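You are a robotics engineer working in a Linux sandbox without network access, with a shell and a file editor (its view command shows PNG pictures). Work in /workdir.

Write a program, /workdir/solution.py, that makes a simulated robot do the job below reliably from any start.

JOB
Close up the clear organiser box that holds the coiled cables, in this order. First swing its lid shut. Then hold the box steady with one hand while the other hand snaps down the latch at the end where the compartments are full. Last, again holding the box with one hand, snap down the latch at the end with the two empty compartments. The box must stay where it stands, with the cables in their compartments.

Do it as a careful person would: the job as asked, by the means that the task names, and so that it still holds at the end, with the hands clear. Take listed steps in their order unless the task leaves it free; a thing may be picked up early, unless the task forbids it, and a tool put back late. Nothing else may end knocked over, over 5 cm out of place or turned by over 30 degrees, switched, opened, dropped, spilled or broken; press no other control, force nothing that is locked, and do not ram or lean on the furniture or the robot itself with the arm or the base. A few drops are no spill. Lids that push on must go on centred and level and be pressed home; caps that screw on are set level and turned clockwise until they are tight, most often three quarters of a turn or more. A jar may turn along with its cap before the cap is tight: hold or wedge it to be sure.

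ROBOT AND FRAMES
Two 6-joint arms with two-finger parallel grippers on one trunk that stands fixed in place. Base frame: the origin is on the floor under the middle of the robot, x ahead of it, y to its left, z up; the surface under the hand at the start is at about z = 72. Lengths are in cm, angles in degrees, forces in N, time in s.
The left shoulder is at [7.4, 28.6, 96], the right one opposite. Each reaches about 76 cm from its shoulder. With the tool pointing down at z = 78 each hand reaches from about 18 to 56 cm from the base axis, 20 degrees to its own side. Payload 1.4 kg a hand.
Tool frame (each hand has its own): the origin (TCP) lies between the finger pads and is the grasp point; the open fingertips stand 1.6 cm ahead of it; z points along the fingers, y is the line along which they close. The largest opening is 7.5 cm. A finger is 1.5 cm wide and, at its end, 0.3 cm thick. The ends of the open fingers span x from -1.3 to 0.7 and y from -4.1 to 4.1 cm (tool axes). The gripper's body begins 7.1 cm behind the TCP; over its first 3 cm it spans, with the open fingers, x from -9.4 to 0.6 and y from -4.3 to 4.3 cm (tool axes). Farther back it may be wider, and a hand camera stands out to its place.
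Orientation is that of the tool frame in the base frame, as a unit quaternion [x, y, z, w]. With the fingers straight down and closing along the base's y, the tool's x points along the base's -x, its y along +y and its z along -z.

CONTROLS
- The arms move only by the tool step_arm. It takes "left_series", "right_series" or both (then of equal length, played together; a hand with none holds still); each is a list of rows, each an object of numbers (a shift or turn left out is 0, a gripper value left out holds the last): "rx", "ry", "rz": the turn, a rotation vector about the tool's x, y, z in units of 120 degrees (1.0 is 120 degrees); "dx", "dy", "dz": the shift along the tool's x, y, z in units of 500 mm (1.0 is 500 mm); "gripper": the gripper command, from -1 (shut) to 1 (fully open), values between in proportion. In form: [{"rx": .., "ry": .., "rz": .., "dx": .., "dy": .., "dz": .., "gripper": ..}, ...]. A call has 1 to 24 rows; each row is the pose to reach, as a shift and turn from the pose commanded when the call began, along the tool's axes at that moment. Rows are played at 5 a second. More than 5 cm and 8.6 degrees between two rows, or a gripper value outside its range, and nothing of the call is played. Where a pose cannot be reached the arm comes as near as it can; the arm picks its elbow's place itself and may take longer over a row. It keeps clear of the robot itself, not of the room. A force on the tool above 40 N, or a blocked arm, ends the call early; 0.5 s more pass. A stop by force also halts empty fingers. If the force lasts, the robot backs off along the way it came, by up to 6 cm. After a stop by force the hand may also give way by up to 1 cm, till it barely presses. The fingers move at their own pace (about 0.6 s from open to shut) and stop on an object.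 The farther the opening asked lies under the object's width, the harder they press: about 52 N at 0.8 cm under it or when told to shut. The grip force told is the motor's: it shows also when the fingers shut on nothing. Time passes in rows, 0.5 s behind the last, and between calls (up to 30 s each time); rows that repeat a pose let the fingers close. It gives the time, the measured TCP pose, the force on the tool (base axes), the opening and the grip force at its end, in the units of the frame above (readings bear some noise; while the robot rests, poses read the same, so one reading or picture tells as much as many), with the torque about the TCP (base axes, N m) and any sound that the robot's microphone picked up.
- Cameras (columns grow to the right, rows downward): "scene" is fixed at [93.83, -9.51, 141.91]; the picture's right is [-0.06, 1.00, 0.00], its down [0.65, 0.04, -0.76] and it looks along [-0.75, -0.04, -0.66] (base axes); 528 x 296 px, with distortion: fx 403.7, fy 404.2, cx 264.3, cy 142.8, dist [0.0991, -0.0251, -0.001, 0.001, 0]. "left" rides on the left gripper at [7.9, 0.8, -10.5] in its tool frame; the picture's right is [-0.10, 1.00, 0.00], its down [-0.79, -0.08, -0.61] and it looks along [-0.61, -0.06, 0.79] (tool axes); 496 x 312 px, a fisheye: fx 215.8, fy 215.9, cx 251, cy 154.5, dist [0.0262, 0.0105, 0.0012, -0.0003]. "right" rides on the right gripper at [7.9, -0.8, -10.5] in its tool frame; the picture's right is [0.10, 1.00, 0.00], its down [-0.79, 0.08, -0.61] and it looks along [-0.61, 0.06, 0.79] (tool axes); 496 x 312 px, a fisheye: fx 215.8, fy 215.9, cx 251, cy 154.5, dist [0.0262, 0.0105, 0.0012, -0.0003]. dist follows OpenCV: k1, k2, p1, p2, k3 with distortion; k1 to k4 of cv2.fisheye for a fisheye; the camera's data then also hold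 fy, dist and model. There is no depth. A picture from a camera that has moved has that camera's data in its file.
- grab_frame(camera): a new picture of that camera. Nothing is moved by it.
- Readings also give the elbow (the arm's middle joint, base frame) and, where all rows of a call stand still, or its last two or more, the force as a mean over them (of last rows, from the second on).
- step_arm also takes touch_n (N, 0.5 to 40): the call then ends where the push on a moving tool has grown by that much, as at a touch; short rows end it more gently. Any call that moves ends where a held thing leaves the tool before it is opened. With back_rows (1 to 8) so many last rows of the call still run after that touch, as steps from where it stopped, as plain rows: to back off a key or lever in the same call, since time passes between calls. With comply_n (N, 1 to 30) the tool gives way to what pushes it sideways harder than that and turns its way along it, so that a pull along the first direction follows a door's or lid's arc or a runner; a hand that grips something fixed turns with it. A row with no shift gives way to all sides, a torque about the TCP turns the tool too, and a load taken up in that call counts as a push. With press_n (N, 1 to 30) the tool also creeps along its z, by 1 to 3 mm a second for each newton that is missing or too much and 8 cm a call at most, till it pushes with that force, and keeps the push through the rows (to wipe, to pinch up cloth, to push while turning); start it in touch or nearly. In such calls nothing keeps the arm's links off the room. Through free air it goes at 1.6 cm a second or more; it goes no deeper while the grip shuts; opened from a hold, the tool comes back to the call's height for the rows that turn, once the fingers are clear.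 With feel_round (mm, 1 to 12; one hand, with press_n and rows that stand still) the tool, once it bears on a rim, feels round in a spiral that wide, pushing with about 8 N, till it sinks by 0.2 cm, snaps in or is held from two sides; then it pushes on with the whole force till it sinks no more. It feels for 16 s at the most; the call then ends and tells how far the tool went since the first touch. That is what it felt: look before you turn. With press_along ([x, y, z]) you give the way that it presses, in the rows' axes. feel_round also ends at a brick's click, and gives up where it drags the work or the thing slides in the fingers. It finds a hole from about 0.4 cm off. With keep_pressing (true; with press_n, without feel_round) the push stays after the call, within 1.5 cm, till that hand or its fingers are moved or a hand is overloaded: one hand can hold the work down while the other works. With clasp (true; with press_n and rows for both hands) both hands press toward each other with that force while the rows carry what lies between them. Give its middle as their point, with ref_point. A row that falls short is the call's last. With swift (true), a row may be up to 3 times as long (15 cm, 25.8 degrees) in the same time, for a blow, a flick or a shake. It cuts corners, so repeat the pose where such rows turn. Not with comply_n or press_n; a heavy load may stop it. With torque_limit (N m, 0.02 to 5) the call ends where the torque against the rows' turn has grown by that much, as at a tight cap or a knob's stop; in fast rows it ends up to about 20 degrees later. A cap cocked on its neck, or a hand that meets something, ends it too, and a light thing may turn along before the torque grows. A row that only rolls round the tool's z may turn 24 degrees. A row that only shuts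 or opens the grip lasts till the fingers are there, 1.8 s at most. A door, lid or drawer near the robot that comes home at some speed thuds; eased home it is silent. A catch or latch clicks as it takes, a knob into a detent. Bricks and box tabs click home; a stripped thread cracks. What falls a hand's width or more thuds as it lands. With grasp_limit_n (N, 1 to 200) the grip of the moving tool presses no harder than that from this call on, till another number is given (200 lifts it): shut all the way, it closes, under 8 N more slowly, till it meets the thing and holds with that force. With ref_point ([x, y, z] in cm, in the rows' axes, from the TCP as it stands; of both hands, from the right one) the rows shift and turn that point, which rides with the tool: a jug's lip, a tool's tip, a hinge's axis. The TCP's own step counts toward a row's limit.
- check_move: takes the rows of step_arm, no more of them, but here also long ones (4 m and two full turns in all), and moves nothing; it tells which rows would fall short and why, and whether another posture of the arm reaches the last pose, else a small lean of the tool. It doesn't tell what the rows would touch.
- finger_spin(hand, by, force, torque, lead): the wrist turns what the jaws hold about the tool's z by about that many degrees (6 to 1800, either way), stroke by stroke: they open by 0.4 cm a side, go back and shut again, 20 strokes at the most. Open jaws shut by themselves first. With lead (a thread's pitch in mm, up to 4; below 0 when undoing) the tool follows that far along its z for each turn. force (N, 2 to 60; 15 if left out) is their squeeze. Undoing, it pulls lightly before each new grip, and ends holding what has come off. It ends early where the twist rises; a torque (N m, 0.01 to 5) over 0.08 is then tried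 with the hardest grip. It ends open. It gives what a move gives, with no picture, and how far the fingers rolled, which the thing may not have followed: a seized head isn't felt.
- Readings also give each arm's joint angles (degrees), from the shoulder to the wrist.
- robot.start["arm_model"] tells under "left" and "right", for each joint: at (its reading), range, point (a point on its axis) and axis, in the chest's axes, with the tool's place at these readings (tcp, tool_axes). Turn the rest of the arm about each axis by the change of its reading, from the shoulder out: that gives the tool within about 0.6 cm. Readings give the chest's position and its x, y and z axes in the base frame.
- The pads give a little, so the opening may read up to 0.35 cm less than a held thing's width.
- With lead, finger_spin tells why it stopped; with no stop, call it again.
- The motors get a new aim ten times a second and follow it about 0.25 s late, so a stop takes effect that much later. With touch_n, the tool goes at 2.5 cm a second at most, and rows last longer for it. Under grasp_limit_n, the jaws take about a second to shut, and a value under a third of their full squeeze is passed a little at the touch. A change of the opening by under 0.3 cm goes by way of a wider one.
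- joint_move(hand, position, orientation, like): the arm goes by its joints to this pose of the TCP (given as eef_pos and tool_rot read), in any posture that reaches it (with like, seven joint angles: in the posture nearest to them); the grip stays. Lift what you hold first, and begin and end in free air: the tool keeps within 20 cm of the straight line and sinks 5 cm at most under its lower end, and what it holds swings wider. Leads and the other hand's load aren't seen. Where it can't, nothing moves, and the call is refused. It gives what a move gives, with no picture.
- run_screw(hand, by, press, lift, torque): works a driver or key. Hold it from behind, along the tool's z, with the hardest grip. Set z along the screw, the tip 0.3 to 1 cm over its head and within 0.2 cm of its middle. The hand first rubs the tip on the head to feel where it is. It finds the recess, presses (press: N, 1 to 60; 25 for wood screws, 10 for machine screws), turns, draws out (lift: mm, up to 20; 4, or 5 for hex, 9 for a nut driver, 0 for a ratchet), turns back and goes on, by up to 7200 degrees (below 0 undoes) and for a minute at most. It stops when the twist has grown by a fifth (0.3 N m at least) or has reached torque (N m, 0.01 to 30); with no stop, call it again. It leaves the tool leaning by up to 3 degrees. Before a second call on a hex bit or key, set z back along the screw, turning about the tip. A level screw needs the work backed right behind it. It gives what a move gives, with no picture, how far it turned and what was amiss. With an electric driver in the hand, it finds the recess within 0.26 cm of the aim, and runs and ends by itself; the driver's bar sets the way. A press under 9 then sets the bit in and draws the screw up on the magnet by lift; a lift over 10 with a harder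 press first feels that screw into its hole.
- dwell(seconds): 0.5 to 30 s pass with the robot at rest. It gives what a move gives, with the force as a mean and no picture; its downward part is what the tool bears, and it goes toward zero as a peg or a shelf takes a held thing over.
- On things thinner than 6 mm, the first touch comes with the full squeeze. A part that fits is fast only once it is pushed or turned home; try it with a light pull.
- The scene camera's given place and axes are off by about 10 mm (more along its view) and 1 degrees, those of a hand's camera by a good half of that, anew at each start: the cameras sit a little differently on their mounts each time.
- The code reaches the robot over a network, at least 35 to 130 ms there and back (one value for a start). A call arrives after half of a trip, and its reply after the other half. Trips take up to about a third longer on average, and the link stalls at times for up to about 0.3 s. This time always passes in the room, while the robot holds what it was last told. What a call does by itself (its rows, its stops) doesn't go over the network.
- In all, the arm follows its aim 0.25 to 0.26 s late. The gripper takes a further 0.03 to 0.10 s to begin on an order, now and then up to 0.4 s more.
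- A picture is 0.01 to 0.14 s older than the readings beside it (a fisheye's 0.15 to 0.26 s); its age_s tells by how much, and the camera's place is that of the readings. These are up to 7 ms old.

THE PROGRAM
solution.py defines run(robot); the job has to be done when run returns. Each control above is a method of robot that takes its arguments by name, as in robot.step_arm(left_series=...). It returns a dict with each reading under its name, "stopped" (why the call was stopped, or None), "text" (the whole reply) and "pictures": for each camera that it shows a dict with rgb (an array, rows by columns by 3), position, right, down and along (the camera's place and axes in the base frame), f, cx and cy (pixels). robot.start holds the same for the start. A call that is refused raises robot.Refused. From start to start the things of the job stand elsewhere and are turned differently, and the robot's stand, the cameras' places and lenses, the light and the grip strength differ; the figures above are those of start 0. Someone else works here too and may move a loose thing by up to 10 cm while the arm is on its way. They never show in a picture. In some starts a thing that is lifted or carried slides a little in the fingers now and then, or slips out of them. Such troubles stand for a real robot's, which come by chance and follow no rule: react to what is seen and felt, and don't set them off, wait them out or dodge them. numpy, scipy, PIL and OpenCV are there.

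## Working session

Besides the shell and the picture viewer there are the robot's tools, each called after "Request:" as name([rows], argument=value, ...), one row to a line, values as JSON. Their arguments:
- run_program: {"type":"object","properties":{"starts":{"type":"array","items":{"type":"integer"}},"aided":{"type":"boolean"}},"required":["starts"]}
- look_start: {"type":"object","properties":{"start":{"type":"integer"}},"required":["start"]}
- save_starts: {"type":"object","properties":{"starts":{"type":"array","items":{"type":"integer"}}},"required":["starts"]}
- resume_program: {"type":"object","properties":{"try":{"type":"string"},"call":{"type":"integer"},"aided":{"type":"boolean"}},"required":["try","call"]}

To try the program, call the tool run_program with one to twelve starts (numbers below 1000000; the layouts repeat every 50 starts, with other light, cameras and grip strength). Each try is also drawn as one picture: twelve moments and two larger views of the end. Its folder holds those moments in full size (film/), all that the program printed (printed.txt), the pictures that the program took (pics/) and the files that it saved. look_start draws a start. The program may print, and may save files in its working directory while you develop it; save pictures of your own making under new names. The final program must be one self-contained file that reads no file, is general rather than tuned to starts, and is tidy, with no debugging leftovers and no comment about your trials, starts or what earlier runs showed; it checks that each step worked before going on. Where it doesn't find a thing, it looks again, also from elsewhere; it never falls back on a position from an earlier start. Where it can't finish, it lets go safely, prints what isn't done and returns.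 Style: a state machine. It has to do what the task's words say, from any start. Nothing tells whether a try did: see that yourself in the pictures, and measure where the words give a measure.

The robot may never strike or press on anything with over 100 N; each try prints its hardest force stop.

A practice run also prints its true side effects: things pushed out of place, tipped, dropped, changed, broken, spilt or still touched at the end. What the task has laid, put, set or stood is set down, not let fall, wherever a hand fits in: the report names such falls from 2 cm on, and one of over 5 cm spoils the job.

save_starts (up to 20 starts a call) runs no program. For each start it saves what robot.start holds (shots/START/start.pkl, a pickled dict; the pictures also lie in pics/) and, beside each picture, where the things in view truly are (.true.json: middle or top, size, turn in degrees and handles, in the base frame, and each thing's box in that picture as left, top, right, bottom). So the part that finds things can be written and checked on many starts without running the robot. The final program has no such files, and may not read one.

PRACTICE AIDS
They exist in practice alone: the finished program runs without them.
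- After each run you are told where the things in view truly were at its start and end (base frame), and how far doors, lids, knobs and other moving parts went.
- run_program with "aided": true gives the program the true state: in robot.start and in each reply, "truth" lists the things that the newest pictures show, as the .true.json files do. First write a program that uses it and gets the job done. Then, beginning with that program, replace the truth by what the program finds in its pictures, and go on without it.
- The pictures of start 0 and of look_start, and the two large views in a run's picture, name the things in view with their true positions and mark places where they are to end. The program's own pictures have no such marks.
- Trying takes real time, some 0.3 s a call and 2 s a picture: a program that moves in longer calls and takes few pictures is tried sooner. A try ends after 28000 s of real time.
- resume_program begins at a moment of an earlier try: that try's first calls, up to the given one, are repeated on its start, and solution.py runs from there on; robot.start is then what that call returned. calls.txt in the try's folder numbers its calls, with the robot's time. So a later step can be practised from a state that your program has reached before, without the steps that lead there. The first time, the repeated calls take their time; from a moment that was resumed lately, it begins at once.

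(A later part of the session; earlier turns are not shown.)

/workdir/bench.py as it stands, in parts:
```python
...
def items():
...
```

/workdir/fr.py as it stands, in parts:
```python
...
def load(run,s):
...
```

```bash
cd /workdir && cat src/d_see.py src/x_dev.py
```

```text
class Edges:
    """Samples along straight edges. Each edge is (start, end, ways into the faces it bounds)."""

    def __init__(self, edges, spacing, weight=1.0):
        points, tangents, fins = [], [], []
        for start, end, *ways in edges:
            along = np.subtract(end, start, dtype=float)
            count = max(1, round(np.linalg.norm(along) / spacing))
            points += [start + along * (i + 0.5) / count for i in range(count)]
            tangents += [along / np.linalg.norm(along)] * count
            fins += [[*ways, np.zeros(3)][:2]] * count
        self.weight, self.points, tangents = weight * spacing, np.array(points), np.array(tangents)
        self.pairs = np.float32([*self.points, *(self.points + 0.1 * tangents)])
        self.normals = np.cross(fins, tangents[:, None]).reshape(-1, 3)
        self.levels = (self.normals * np.repeat(self.points, 2, axis=0)).sum(-1)


def ring(half, z, wall, plate):
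    """The edges of a level rectangle that bounds walls (1 above it, -1 below) and a plate."""
    x, y = half
    edges = []
    for side in (-1, 1):
        edges.append(([side * x, CORNER - y, z], [side * x, y - CORNER, z],
                      wall * UP, [-side * plate, 0, 0]))
        edges.append(([CORNER - x, side * y, z], [x - CORNER, side * y, z],
                      wall * UP, [0, -side * plate, 0]))
    return edges


def body_edges():
    x, y = FOOT
    edges = ring(FOOT, FLOOR, 1, 1) + ring(HALF, RIM, -1, 0)
    for z, way in ((FLOOR, UP), (RIM, -UP)):
        edges += [([-x, v, z], [x, v, z], way) for v in (-DIVIDER, DIVIDER)]
        edges += [([0, -y, z], [0, y, z], way)]
    return edges


def lid_edges():
    return ring(HALF, LID_TOP, -1, 1) + ring(HALF, RIM, 1, 0)


def flap_edges():
    """A latch's flap with its window, hanging straight down from its pivot."""
    edges = []
    for half, top, bottom, way in ((FLAP_WIDTH / 2, -0.2, -FLAP_LENGTH, 1), (*WINDOW, -1)):
        edges += [([0, v, top], [0, v, bottom], [0, -v * way, 0]) for v in (-half, half)]
        edges += [([0, -half, bottom], [0, half, bottom], way * UP)]
    return edges + [([0, -half, top], [0, half, top], UP)]


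def finger_edges(opening):
    """The outline of the fingers as the hand's own camera sees it, in the tool frame."""
    edges = []
    for side in (-1, 1):
        def corner(x, y, z):
            return [x, side * (y + opening / 2), z]
        tip, kink = corner(0.55, 0.25, 1.6), corner(0.55, 0.75, -1.2)
        edges += [(corner(0.55, 0, 1.6), tip, -UP), (tip, kink, [0, -side, 0]),
                  (kink, corner(0.55, 2.18, -4.5), [0, -side, 0]),
                  (corner(-0.95, 0, 1.05), corner(-3.6, 0, -3.0), [1, 0, 0])]
    return edges


BODY, LID, FLAP = Edges(body_edges(), 1.0), Edges(lid_edges(), 1.0), Edges(flap_edges(), 0.2, 2.0)
ROUGH_BODY, ROUGH_LID = Edges(body_edges(), 3.3), Edges(lid_edges(), 3.3)
FREE_RIM = Edges([edge for edge in lid_edges() if edge[0][0] < HALF[0]], 1.0)


def lid_frame(angle):
    return pivot(about("y", angle), HINGE)


def flap_frame(end, angle):
    return frame(about("y", angle), LATCH_PIVOT * [1, end, 1])


class View:
    """One picture, prepared for matching edges that are greyer on their inner side."""

    def __init__(self, picture, camera=None, free=None):
        self.picture = picture
        self.camera = camera_pose(picture) if camera is None else camera
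        red, green, blue = np.log(np.float32(picture["rgb"]) + 6).transpose(2, 0, 1)
        self.greyness, self.brightness = green + blue - 2 * red, green
        self.free = np.ones(green.shape, bool) if free is None else free
        self.slopes = {}

    def sample(self, image, points):
        """An image's values at points (n, m, 3) given in the camera's axes; 0 outside it."""
        pixels = np.float32(project(self.picture, points))
        return cv2.remap(np.float32(image), pixels, None, cv2.INTER_LINEAR)

    def slope(self, blur, light):
        """Gradients of greyness plus a share of brightness, cut off softly at length 1."""
        if (blur, light) not in self.slopes:
            free = np.float32(self.free)
            smooth, weight = (cv2.GaussianBlur(image, (0, 0), blur) for image in
                              ((self.greyness + light * self.brightness) * free, free))
            slope = np.dstack(np.gradient(smooth / (weight + 1e-6))[::-1]) * np.hypot(blur, 1.0)
            faint = 0.03 * (1 + abs(light))
            slope /= np.hypot(np.linalg.norm(slope, axis=-1, keepdims=True), faint)
            self.slopes[blur, light] = np.float32(np.dstack([slope, free]) * free[..., None])
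        return self.slopes[blur, light]

    def support(self, edges, poses, blur, light):
        """For poses (n, 4, 4) in the camera's axes: the edge length borne out, and that in view.

        Each clear face makes the picture paler, so an edge counts once for each face that
        begins at it, with the sign of the side on which that face appears.
        """
        pairs = project(self.picture, np.float32(apply(poses, edges.pairs)))
        pixels, ahead = np.split(pairs, 2, axis=1)
        slope = cv2.remap(self.slope(blur, light), pixels.copy(), None, cv2.INTER_LINEAR)
        dx, dy = np.moveaxis(ahead - pixels, -1, 0)
        across = (slope[..., 0] * dy - slope[..., 1] * dx) / (np.hypot(dx, dy) + 1e-6)
        eye = -np.einsum("nij,ni->nj", poses[:, :3, :3], poses[:, :3, 3])
        faces = np.sign(edges.levels - eye @ edges.normals.T)
        layers = (faces[:, 0::2] + faces[:, 1::2]) * edges.weight
        return np.sum([layers * across * np.abs(across), np.abs(layers) * slope[..., 2]], -1)


def optimise(score, spread, stages, caution):
    """Differential evolution of offsets round zero. A stage is (size, rounds, *settings)."""
    members = RANDOM.normal(size=(stages[0][0], len(spread)))
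    for size, rounds, *settings in stages:
        def merit(offsets):
            return score(offsets * spread, *settings)[0] - caution * (offsets ** 2).sum(-1)

        members, merits = members[:size], merit(members[:size])
        for _ in range(rounds):
            leaders = members[RANDOM.choice(np.argsort(-merits)[:size // 8], size)]
            trials = members + RANDOM.uniform(0.3, 0.9, (size, 1)) * (
                leaders - members + RANDOM.permutation(members) - RANDOM.permutation(members))
            gains = merit(trials) - merits
            members[gains > 0], merits = trials[gains > 0], merits + np.maximum(gains, 0)
        members = members[np.argsort(-merits)]
    found, in_view = score(members[:1] * spread, *settings)[:, 0]
    return members[0] * spread, found, in_view


def nudged(pose, centre, offsets):
    """The pose turned about a centre and shifted by each row of offsets (degrees, cm)."""
    turned = pivot(turn(np.radians(offsets[..., :3])), centre)
    return frame(position=offsets[..., 3:6]) @ turned @ pose


def find_mount(pictures, nominal, opening):
    """The hand camera's pose in the tool frame, from where the open fingers appear."""
    fingers, views = Edges(finger_edges(opening), 0.2), [View(picture) for picture in pictures]

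    def score(offsets, blur):
        tools = np.linalg.inv(nominal) @ nudged(np.eye(4), np.zeros(3), offsets)
        return sum(view.support(fingers, tools, blur, -3.0) for view in views)

    stages = [(400, 2, 4.0), (100, 10, 2.0), (60, 30, 1.0)]
    offsets, _, _ = optimise(score, np.repeat([0.5, 0.45], 3), stages, 0.1 * len(views))
    return np.linalg.inv(nudged(np.eye(4), np.zeros(3), offsets)) @ nominal


def clear_of_fingers(picture, mount):
    """The pixels of a hand camera that show neither its shut fingers nor the lens's rim."""
    half = np.array([[0.55, 0.45, 1.9], [0.55, 0.95, -1.2], [0.55, 2.4, -4.5], [0.55, 2.7, -6.0],
                     [0.55, 4.6, -6.0], [0.55, 4.6, -9.0], [2.0, 3.0, -11.0]])
    outline = project(picture, apply(np.linalg.inv(mount), [*half, *half[::-1] * [1, -1, 1]]))
    mask = np.zeros(picture["rgb"].shape[:2], np.uint8)
    cv2.circle(mask, (round(picture["cx"]), round(picture["cy"])), 238, 1, -1)
    cv2.fillPoly(mask, [np.int32(outline.round())], 0)
    return mask > 0


class Sighting:
    """The box fitted to one view, starting from a guess of its pose in the base frame."""

    WIDE = [(4000, 0, 8.0, 0.0), (600, 6, 8.0, 0.0), (400, 10, 4.0, 0.3)]
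    FINE = [(300, 20, 2.0, 0.5), (100, 35, 1.0, 0.5)]

    def __init__(self, view, guess, centre, spread, lid, flaps):
        self.view, self.flaps = view, flaps
        to_camera = np.linalg.inv(view.camera)

        def score(offsets, blur, light):
            poses = to_camera @ nudged(guess, centre, offsets)
            return self.support(poses, lid + offsets[:, 6], blur, light)

        lean, turned, across, up = spread
        spread = np.array([lean, lean, turned, across, across, up, 3.0 if lid > 20 else 0.2])
        stages = self.WIDE + self.FINE if across > 0.5 else self.FINE
        offsets, self.found, in_view = optimise(score, spread, stages, 2.0)
        self.pose, self.lid = nudged(guess, centre, offsets), lid + offsets[6]
        self.seen, self.quality = to_camera @ self.pose, self.found / max(in_view, 150.0)

    def support(self, poses, lid, blur, light):
        lids = poses @ lid_frame(lid)
        if blur > 2:
            parts = [(ROUGH_BODY, poses), (ROUGH_LID, lids)]
        else:
            parts = [(BODY, poses), (LID, lids)]
            parts += [(FLAP, lids @ flap_frame(*flap)) for flap in self.flaps.items()]
        return sum(self.view.support(*part, blur, light) for part in parts)

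    def shows_lid(self, state):
        """How well the picture bears out the lid's free edges at about that angle."""
        lids = self.seen @ lid_frame(state + np.arange(-8.0, 9.0))
        found, in_view = self.view.support(FREE_RIM, lids, 1.0, 0.5)
        return (found / np.maximum(in_view, 40.0)).max()

    def bulge(self, end):
        """How far a latch stands out from the outline of its wall (cm), seen along that wall."""
        x, y = np.arange(-9.0, -5.2, 0.05), np.arange(-2.0, 9.0, 0.1)
        points = apply(self.seen, np.transpose(grid(x, y * end, [LATCH_PIVOT[2] - FLAP_LENGTH])))
        strip = self.view.sample(self.view.greyness, points.reshape(len(x), len(y), 3))
        outline = x[np.diff(cv2.GaussianBlur(strip, (0, 0), 2.5), axis=0).argmax(0)]
        beside = (y < 1.5) | (y > 7.5)
        wall = np.polyval(theilslopes(outline[beside], y[beside])[:2], y)
        return median_filter(wall - outline, 9)[~beside].max()

    def stray_plug(self):
        """The y at which a white plug juts out over the front rim, or None."""
        view, y = self.view, np.arange(-11.0, 11.0, 0.1)
        points = apply(self.seen, np.transpose(grid([-HALF[0] - 0.4], y, [LID_TOP])))[None]
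        line = view.sample(view.brightness + view.greyness, points)[0]
        free = view.sample(view.free, points)[0]
        paler = minimum_filter((line - median_filter(line, 61, mode="nearest")) * (free > 0.99), 7)
        plug = y[(paler > PLUG_SEEN) & (np.abs(y) < HALF[1] - 1.0)]
        return np.median(plug) if len(plug) else None

    def fullness(self):
        """A vote for the end whose compartments show more fine pattern; the left one is above 0."""
        fine, coarse = (cv2.GaussianBlur(self.view.brightness, (0, 0), blur) for blur in (0.8, 2.0))
        x, y = grid(np.r_[-4.9:-1.4:0.5, 1.4:4.9:0.5], np.r_[5:8.6:0.5])
        points = np.array([apply(self.seen, np.c_[x, y * end, np.ones_like(x)]) for end in (1, -1)])
        free = self.view.sample(self.view.free, points)
        pattern = (self.view.sample(np.abs(fine - coarse), points) * free).sum(-1) + 1e-6
        left, right = pattern / (free.sum(-1) + 1e-6)
        return np.log(left / right) * free.mean(-1).min() * self.quality ** 2


def best_sighting(view, guess, centre, spreads, lid, flaps):
    """The best of several fits. Lines embossed by the rim can hold a fit, so it is also slid."""
    def merit(fit):
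        moved = apply(guess @ np.linalg.inv(fit.pose), centre) - centre
        return fit.found - 3.0 * np.linalg.norm(moved[:2]) / spreads[0][2]

    fits = [Sighting(view, guess, centre, spread, lid, flaps) for spread in spreads]
    best, fine = max(fits, key=merit).pose, np.minimum(FINE_SPREAD, spreads[0])
    fits += [Sighting(view, best @ frame(position=[0, slide, 0]), centre, fine, lid, flaps)
             for slide in (-1.8, 0.0, 1.8)]
    return max(fits, key=merit)


def search_bench(views):
    """Tries the box all over the bench. Gives each view's sighting of it, and the lid's state."""
    axes = np.arange(27.0, 82.0, 1.5), np.arange(-33.0, 34.0, 1.5), np.arange(-75.0, 76.0, 7.5)
    x, y, turned = grid(*axes)
    boxes = frame(about("z", turned), np.c_[x, y, np.full_like(x, BENCH_Z)])
    parts = [(ROUGH_BODY, np.eye(4))] + [(ROUGH_LID, lid_frame(lid)) for lid in LID_STATES]
    scores = []
    for view in views:
        batches = np.array_split(np.linalg.inv(view.camera) @ boxes, 40)
        body, *lids = (
            np.concatenate([view.support(edges, poses @ part, 3.0, 0.0)[0] for poses in batches])
            for edges, part in parts)
        scores.append(np.maximum(0, body + np.max(lids, 0)).reshape([len(axis) for axis in axes]))
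    votes = sum(maximum_filter(score, (5, 5, 3)) ** 3 for score in scores).ravel()
    best = (votes + 0.01 * sum(scores).ravel() ** 3).argmax()
    near = (np.hypot(x - x[best], y - y[best]) < 5) & (np.abs(turned - turned[best]) < 10)
    guesses = [boxes[np.where(near, score.ravel(), -1).argmax()] for score in scores]
    sightings = {lid: [Sighting(view, guess, guess[:3, 3], SURVEY_SPREAD, lid, {})
                       for view, guess in zip(views, guesses)] for lid in LID_STATES}
    shown = {lid: max(one.shows_lid(lid) for one in sightings[lid]) for lid in (UPRIGHT, FLAT)}
    lid = UPRIGHT if shown[UPRIGHT] > LID_SEEN else FLAT if shown[FLAT] > 1.5 * LID_SEEN else SHUT
    return sightings[lid], lid


# ---- development logging (not part of the final program)
import pickle,time
np.set_printoptions(precision=2,suppress=True,linewidth=200)
DRY=False
STOP=False
class Dev:
    def __init__(s,robot):
        s.robot=robot;s.start=robot.start;s.Refused=robot.Refused;s.truth={};s.n=0;s.p0={};s.upd(robot.start);s.t=0;s.b0=s.tb();s.lines=[];s.state=''
    def upd(s,rep):
        for t in rep.get('truth') or []: s.truth[t['name']]=t
    def log(s,*a):
        open('log.txt','a').write(' '.join(str(x) for x in a)+'\n')
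    def __getattr__(s,control):
        real=getattr(s.robot,control)
        def f(**k):
            rep=real(**k);s.upd(rep);s.rep=rep
            if control!='grab_frame':
                s.t=rep['t']
                ex=[l[:150] for l in rep['text'].split('\n') if not l.startswith(('left_','right_','chest','t:','right joints','left joints','stop'))]
                if (ex and control!='dwell') or rep['stopped']: s.log('     ',control,rep['t'],rep['stopped'],ex)
            else:
                A=s.job.arms;cam=k['camera']
                pickle.dump(dict(pic=rep['pictures'][cam],truth=dict(s.truth),cam=cam,tag=s.state,pose={a.side:a.pose for a in A},joints={a.side:a.joints for a in A},opening={a.side:a.opening for a in A},mount={a.side:a.mount for a in A},box={a.side:a.box for a in A},skew={a.side:a.skew for a in A},lid=s.job.lid,flaps=dict(s.job.flaps)),open(f'snap_{s.n:03d}_{cam}_{s.state}.pkl','wb'));s.n+=1
            return rep
        return f
    def tb(s):
        b=s.truth.get('clear organiser box')
        return frame(about('z',b['yaw']+90.),[*b['centre'][:2],72])@frame(position=[.24,0,0]) if b else np.eye(4)
    def tr(s):
        b=s.tb();return f"{[s.truth.get(k,{}).get('now') for k in('organiser box lid','left organiser box latch','right organiser box latch')]} d{apply(np.linalg.inv(s.b0),b[:3,3])[:2]} {heading(b)-heading(s.b0):.0f} p{s.plugs()}"
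    def plugs(s):
        o=[]
        for k in('back left coiled white cable','back middle coiled white cable','front left coiled white cable'):
            t=s.truth.get(k+' small plug')
            if t:o.append('%.0f'%((t['yaw']-s.p0.setdefault(k,t['yaw'])+180)%360-180))
        return ','.join(o)
def run(robot):
    global search_bench,best_sighting
    D=Dev(robot);J=D.job=Job(D)
    def wrap(name):
        real=getattr(J,name)
        def f():
            D.state=name
            try: return real()
            except Exception as e: D.log('!!',e);raise
            finally: D.log('==',name,D.t,D.tr(),*([J.box[:2,3],heading(J.box).round(1),'true',D.tb()[:2,3],heading(D.tb()).round(),'lid',J.lid,'full %.2f'%J.fullness] if name=='survey' and J.box is not None else [J.flaps,J.clicks()] if name=='check_latch' else [J.snapper.spot()] if name=='fold_flap' else [J.hold,J.holder.spot(),J.holder.exerted()@J.box[:3,:3]] if name=='hold_box' else []))
        setattr(J,name,f)
    for n in('prepare','survey','shut_lid','tuck_plug','aim_at_flap','hold_box','fold_flap','snap_flap','check_latch'):wrap(n)
    ol=Arm.locate
    def locate(a,*x):
        old=a.box;S=ol(a,*x);R=a.rotation
        D.log('   see',D.n-1,a.side,'q %.2f'%S.quality,'lid %.0f u%.2f'%(S.lid,S.shows_lid(UPRIGHT)),'chg',apply(np.linalg.inv(old),a.box[:3,3]),'vs true',apply(np.linalg.inv(D.tb()),a.box[:3,3]),'skew',np.degrees(rotation_vector(a.skew)).round(1),'tilt %.0f'%np.degrees(np.arccos(-R[2,2])),'e%.0f'%np.degrees(a.joints[2]))
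        return S
    Arm.locate=locate
    obs=best_sighting
    def best_sighting(v,g,*x):
        S=obs(v,g,*x)
        if S.quality<=GOOD_FIT or np.linalg.norm(apply(g@np.linalg.inv(S.pose),x[0])-x[0])>7:D.log('   poor',D.n-1,'%.2f'%S.quality,(S.pose-g)[:3,3])
        return S
    osb=search_bench
    def search_bench(v):
        S,lid=osb(v);D.log('   survey',*['%s %.0f q%.2f u%.2f fl%.2f f%.2f |'%(s.pose[:2,3].round(1),heading(s.pose),s.quality,s.shows_lid(UPRIGHT),s.shows_lid(FLAT),s.fullness()) for s in S]);return S,lid
    off=Arm.feel_for
    def feel_for(a,sp):
        old=a.box;og=a.glide;T=[];t0=D.tr()
        def g(t,*x):
            og(t,*x);T.append('%.1f/%.2f'%(apply(np.linalg.inv(old),t)[2]-sp[2],a.tip[2]-t[2]));g.F=(getattr(g,'F',[0,0])[1],(apply(np.linalg.inv(old),a.tip),a.exerted()@old[:3,:3]))
        a.glide=g
        try:off(a,sp)
        finally:del a.glide;D.log('   steps',*T,t0)
        D.log('   FELT',apply(np.linalg.inv(old),a.box[:3,3]),'at',*g.F[0],'e%.0f'%np.degrees(a.joints[2]),D.tr())
    Arm.feel_for=feel_for
    op=Arm.ease
    def ease(a,*g):
        op(a,*g);R=J.box[:3,:3]
        D.log('     press',a.side,D.tr(),a.spot(),a.exerted()@R,*(['hold',J.holder.spot(),J.holder.exerted()@R] if len(g)>1 else []))
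    Arm.ease=ease
    osp=Sighting.stray_plug
    def sp(S):
        r=osp(S);t=D.truth.get('coiled ivory cable small plug',{})
        D.log('   PLUG',r,apply(np.linalg.inv(D.tb()),t.get('centre',[0,0,0])),t.get('yaw'));return r
    Sighting.stray_plug=sp
    opl=Arm.place
    def pl(a,spot,*x,**k):
        opl(a,spot,*x,**k)
        if D.state=='tuck_plug':
            t=D.truth.get('coiled ivory cable small plug',{});D.log('   tuck',a.spot(),apply(np.linalg.inv(D.tb()),t.get('centre',[0,0,0])),t.get('yaw'),D.tr())
    Arm.place=pl
    ofa=Sighting.bulge
    def fa(S,end):
        r=ofa(S,end);D.log('   BULGE %.2f'%r,'cam',np.linalg.inv(S.seen)[:3,3],D.tr());return r
    Sighting.bulge=fa
    if DRY:
        osn=J.snap_flap;done=set()
        def sn():
            if J.ends[0] in done:return osn()
            done.add(J.ends[0]);return J.check_latch
        J.snap_flap=sn
    if STOP:
        J.aim_at_flap=lambda:None
    J.run();D.log('END',D.t,D.tr())
```

```bash
cd /workdir && python - <<'E'
from PIL import Image
import pickle,numpy as np
d='runs/041_start319/'
ims=[Image.open(d+'pics/'+n).convert('RGB') for n in ['029_right.png','051_left.png','114_right.png','108_left.png']]
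W,H=ims[0].size
o=Image.new('RGB',(W*2*2,H*2*2))
for i,m in enumerate(ims):o.paste(m.resize((W*2,H*2),Image.LANCZOS),((i%2)*W*2,(i//2)*H*2))
o.save('v/a.png')
for n in ['snap_007_right_shut_lid.pkl','snap_011_left_aim_at_flap.pkl','snap_029_right_check_latch.pkl']:
    s=pickle.load(open(d+n,'rb'))
    print(n)
    for k,t in s['truth'].items():
        if 'plug' in k or 'coil' in k or 'box' in k: print('  ',k,{a:b for a,b in t.items() if a not in('name','box')})
E
```

```text
snap_007_right_shut_lid.pkl
   organiser box lid {'centre': [74.0, -5.6, 81.3], 'handles': [[73.4, -5.4, 87.7]], 'moves': 'turns', 'axis': [0.26, 0.97, 0.0], 'pivot': [73.8, -5.5, 74.7], 'now': 86.2, 'shut_open': [0.0, 200.0]}
   clear organiser box {'centre': [67.3, -3.8, 73.3], 'size': [20.3, 13.2, 2.7], 'yaw': -105.0, 'tilt': 0, 'foot_top_z': [72.0, 74.7]}
   coiled ivory cable small plug {'centre': [61.9, -3.3, 73.4], 'size': [1.1, 0.6, 2.8], 'yaw': 161.0, 'tilt': 84, 'foot_top_z': [73.0, 73.9]}
   back middle coiled white cable wide plug {'centre': [69.1, -4.7, 73.3], 'size': [1.5, 0.8, 3.8], 'yaw': 27.0, 'tilt': 86, 'foot_top_z': [72.8, 73.9]}
   back middle coiled white cable {'centre': [70.7, -4.9, 72.8], 'corners': [[71.8, -7.6, 73.7], [73.0, -3.3, 72.7], [69.2, -2.0, 72.5], [67.9, -6.0, 72.6]], 'top_z': 73.9}
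   coiled ivory cable wide plug {'centre': [66.0, -3.7, 73.4], 'size': [1.5, 0.8, 3.8], 'yaw': -169.0, 'tilt': 90, 'foot_top_z': [72.9, 73.9]}
   back middle coiled white cable small plug {'centre': [72.1, -3.0, 73.5], 'size': [1.1, 0.6, 2.8], 'yaw': 28.0, 'tilt': 79, 'foot_top_z': [72.9, 74.1]}
   coiled ivory cable {'centre': [64.4, -2.8, 72.7], 'corners': [[65.7, -5.7, 72.8], [67.0, -1.3, 73.3], [63.0, -0.4, 73.1], [61.9, -4.9, 72.7]], 'top_z': 73.7}
   back left coiled white cable wide plug {'centre': [71.9, 0.3, 73.7], 'size': [1.5, 0.8, 3.8], 'yaw': 111.0, 'tilt': 92, 'foot_top_z': [73.2, 74.1]}
   back left coiled white cable {'centre': [72.5, 2.1, 72.7], 'corners': [[73.7, -0.6, 72.7], [74.9, 3.8, 73.3], [71.0, 4.6, 72.7], [69.7, 0.4, 72.5]], 'top_z': 73.6}
   back left coiled white cable small plug {'centre': [71.1, 3.9, 73.4], 'size': [1.1, 0.6, 2.8], 'yaw': 109.0, 'tilt': 88, 'foot_top_z': [73.0, 73.8]}
   front left coiled white cable {'centre': [66.3, 3.2, 72.7], 'corners': [[67.8, 0.7, 73.4], [68.7, 4.8, 72.7], [64.9, 6.1, 72.5], [63.8, 1.8, 72.7]], 'top_z': 73.5}
   front left coiled white cable wide plug {'centre': [64.7, 4.0, 73.4], 'size': [1.5, 0.8, 3.8], 'yaw': 15.0, 'tilt': 89, 'foot_top_z': [73.0, 73.9]}
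   front left coiled white cable small plug {'centre': [68.0, 4.9, 73.4], 'size': [1.1, 0.6, 2.8], 'yaw': 20.0, 'tilt': 86, 'foot_top_z': [72.9, 73.8]}
   red cable wide plug {'centre': [82.2, -39.8, 72.4], 'size': [1.5, 0.8, 3.8], 'yaw': -170.0, 'tilt': 90, 'foot_top_z': [72.0, 72.8]}
   right organiser box latch {'centre': [71.8, -10.8, 88.7], 'handles': [[71.9, -10.8, 89.4]], 'moves': 'turns', 'axis': [0.26, 0.97, 0.0], 'pivot': [72.0, -10.8, 87.9], 'now': 88.0, 'shut_open': [0.0, 110.0]}
snap_011_left_aim_at_flap.pkl
   organiser box lid {'centre': [68.3, -4.0, 75.7], 'handles': [[62.1, -2.7, 75.9]], 'moves': 'turns', 'axis': [0.21, 0.98, 0.0], 'pivot': [74.7, -5.4, 74.7], 'now': 3.4, 'shut_open': [0.0, 200.0]}
   clear organiser box {'centre': [68.1, -3.9, 73.3], 'size': [20.3, 13.2, 2.7], 'yaw': -102.0, 'tilt': 0, 'foot_top_z': [72.0, 74.7]}
   coiled ivory cable small plug {'centre': [62.7, -3.7, 73.5], 'size': [1.1, 0.6, 2.8], 'yaw': 164.0, 'tilt': 84, 'foot_top_z': [73.0, 73.9]}
   back middle coiled white cable wide plug {'centre': [70.0, -4.8, 73.4], 'size': [1.5, 0.8, 3.8], 'yaw': 31.0, 'tilt': 87, 'foot_top_z': [72.8, 73.9]}
   back middle coiled white cable {'centre': [71.6, -4.9, 72.8], 'corners': [[73.1, -7.4, 73.7], [73.8, -3.2, 72.7], [70.0, -2.1, 72.5], [69.1, -6.5, 72.6]], 'top_z': 73.8}
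   coiled ivory cable wide plug {'centre': [66.7, -3.9, 73.4], 'size': [1.5, 0.8, 3.8], 'yaw': -165.0, 'tilt': 91, 'foot_top_z': [72.9, 73.9]}
   back middle coiled white cable small plug {'centre': [72.9, -3.0, 73.4], 'size': [1.1, 0.6, 2.8], 'yaw': 28.0, 'tilt': 80, 'foot_top_z': [72.8, 73.9]}
   coiled ivory cable {'centre': [65.1, -3.1, 72.7], 'corners': [[66.6, -5.9, 72.8], [67.7, -1.5, 73.3], [63.6, -0.8, 73.1], [62.6, -4.9, 72.7]], 'top_z': 73.7}
   back left coiled white cable wide plug {'centre': [72.5, 0.4, 73.5], 'size': [1.5, 0.8, 3.8], 'yaw': 115.0, 'tilt': 90, 'foot_top_z': [73.0, 73.9]}
   back left coiled white cable {'centre': [73.0, 2.2, 72.7], 'corners': [[74.3, -0.4, 72.7], [75.3, 4.0, 73.3], [71.4, 4.6, 72.7], [70.3, 0.4, 72.5]], 'top_z': 73.5}
   back left coiled white cable small plug {'centre': [71.5, 4.0, 73.4], 'size': [1.1, 0.6, 2.8], 'yaw': 111.0, 'tilt': 88, 'foot_top_z': [73.0, 73.8]}
   front left coiled white cable {'centre': [66.7, 3.0, 72.7], 'corners': [[68.4, 0.6, 73.4], [69.1, 4.8, 72.7], [65.3, 5.8, 72.5], [64.3, 1.5, 72.7]], 'top_z': 73.5}
   front left coiled white cable wide plug {'centre': [65.1, 3.7, 73.4], 'size': [1.5, 0.8, 3.8], 'yaw': 18.0, 'tilt': 89, 'foot_top_z': [73.0, 73.9]}
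   front left coiled white cable small plug {'centre': [68.5, 4.7, 73.3], 'size': [1.1, 0.6, 2.8], 'yaw': 22.0, 'tilt': 85, 'foot_top_z': [72.9, 73.8]}
   red cable wide plug {'centre': [82.2, -39.8, 72.4], 'size': [1.5, 0.8, 3.8], 'yaw': -170.0, 'tilt': 90, 'foot_top_z': [72.0, 72.8]}
   right organiser box latch {'centre': [60.7, -8.1, 75.1], 'handles': [[60.5, -8.0, 74.4]], 'moves': 'turns', 'axis': [0.21, 0.98, 0.0], 'pivot': [60.7, -8.1, 75.9], 'now': -0.0, 'shut_open': [0.0, 110.0]}
   left organiser box latch {'centre': [62.3, 3.0, 75.8], 'handles': [[61.6, 3.2, 76.0]], 'moves': 'turns', 'axis': [0.21, 0.98, 0.0], 'pivot': [63.0, 2.9, 75.9], 'now': 88.0, 'shut_open': [0.0, 110.0]}
snap_029_right_check_latch.pkl
   organiser box lid {'centre': [69.7, -4.8, 75.7], 'handles': [[63.4, -3.3, 75.9]], 'moves': 'turns', 'axis': [0.23, 0.97, 0.0], 'pivot': [76.1, -6.2, 74.7], 'now': 3.4, 'shut_open': [0.0, 200.0]}
   clear organiser box {'centre': [69.4, -4.7, 73.3], 'size': [20.3, 13.2, 2.7], 'yaw': -103.0, 'tilt': 0, 'foot_top_z': [72.0, 74.7]}
   coiled ivory cable small plug {'centre': [64.0, -4.4, 73.5], 'size': [1.1, 0.6, 2.8], 'yaw': 163.0, 'tilt': 85, 'foot_top_z': [73.1, 73.9]}
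   back middle coiled white cable wide plug {'centre': [71.4, -5.6, 73.4], 'size': [1.5, 0.8, 3.8], 'yaw': 32.0, 'tilt': 90, 'foot_top_z': [72.9, 73.9]}
   back middle coiled white cable {'centre': [72.8, -5.6, 72.7], 'corners': [[74.2, -8.2, 73.6], [75.0, -3.6, 72.7], [71.0, -3.0, 72.5], [70.4, -7.4, 73.3]], 'top_z': 73.6}
   coiled ivory cable wide plug {'centre': [68.0, -4.6, 73.3], 'size': [1.5, 0.8, 3.8], 'yaw': -164.0, 'tilt': 90, 'foot_top_z': [72.8, 73.8]}
   back middle coiled white cable small plug {'centre': [74.8, -4.0, 73.4], 'size': [1.1, 0.6, 2.8], 'yaw': 13.0, 'tilt': 83, 'foot_top_z': [72.8, 73.9]}
   coiled ivory cable {'centre': [66.4, -3.8, 72.7], 'corners': [[67.9, -6.6, 72.8], [69.0, -2.2, 73.2], [64.8, -1.5, 73.1], [64.1, -5.9, 72.7]], 'top_z': 73.7}
   back left coiled white cable wide plug {'centre': [74.0, -0.4, 73.4], 'size': [1.5, 0.8, 3.8], 'yaw': 120.0, 'tilt': 90, 'foot_top_z': [72.9, 73.8]}
   back left coiled white cable {'centre': [74.4, 1.3, 72.7], 'corners': [[75.6, -1.3, 72.6], [76.8, 3.1, 73.3], [72.9, 3.8, 72.7], [71.9, -0.7, 72.5]], 'top_z': 73.6}
   back left coiled white cable small plug {'centre': [73.0, 3.2, 73.5], 'size': [1.1, 0.6, 2.8], 'yaw': 108.0, 'tilt': 87, 'foot_top_z': [73.1, 73.9]}
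   front left coiled white cable {'centre': [68.2, 2.4, 72.7], 'corners': [[69.8, -0.1, 73.3], [70.6, 4.1, 72.7], [66.7, 5.3, 72.5], [65.8, 0.8, 73.2]], 'top_z': 73.5}
   front left coiled white cable wide plug {'centre': [66.7, 2.9, 73.4], 'size': [1.5, 0.8, 3.8], 'yaw': 21.0, 'tilt': 92, 'foot_top_z': [72.8, 73.9]}
   front left coiled white cable small plug {'centre': [70.6, 3.7, 73.3], 'size': [1.1, 0.6, 2.8], 'yaw': 4.0, 'tilt': 87, 'foot_top_z': [72.9, 73.8]}
   red cable wide plug {'centre': [82.2, -39.8, 72.4], 'size': [1.5, 0.8, 3.8], 'yaw': -170.0, 'tilt': 90, 'foot_top_z': [72.0, 72.8]}
   right organiser box latch {'centre': [61.9, -8.7, 75.1], 'handles': [[61.8, -8.7, 74.4]], 'moves': 'turns', 'axis': [0.23, 0.97, 0.0], 'pivot': [61.9, -8.7, 75.9], 'now': -0.0, 'shut_open': [0.0, 110.0]}
   left organiser box latch {'centre': [64.5, 2.2, 75.1], 'handles': [[64.3, 2.2, 74.4]], 'moves': 'turns', 'axis': [0.23, 0.97, 0.0], 'pivot': [64.5, 2.2, 75.9], 'now': -0.0, 'shut_open': [0.0, 110.0]}
```

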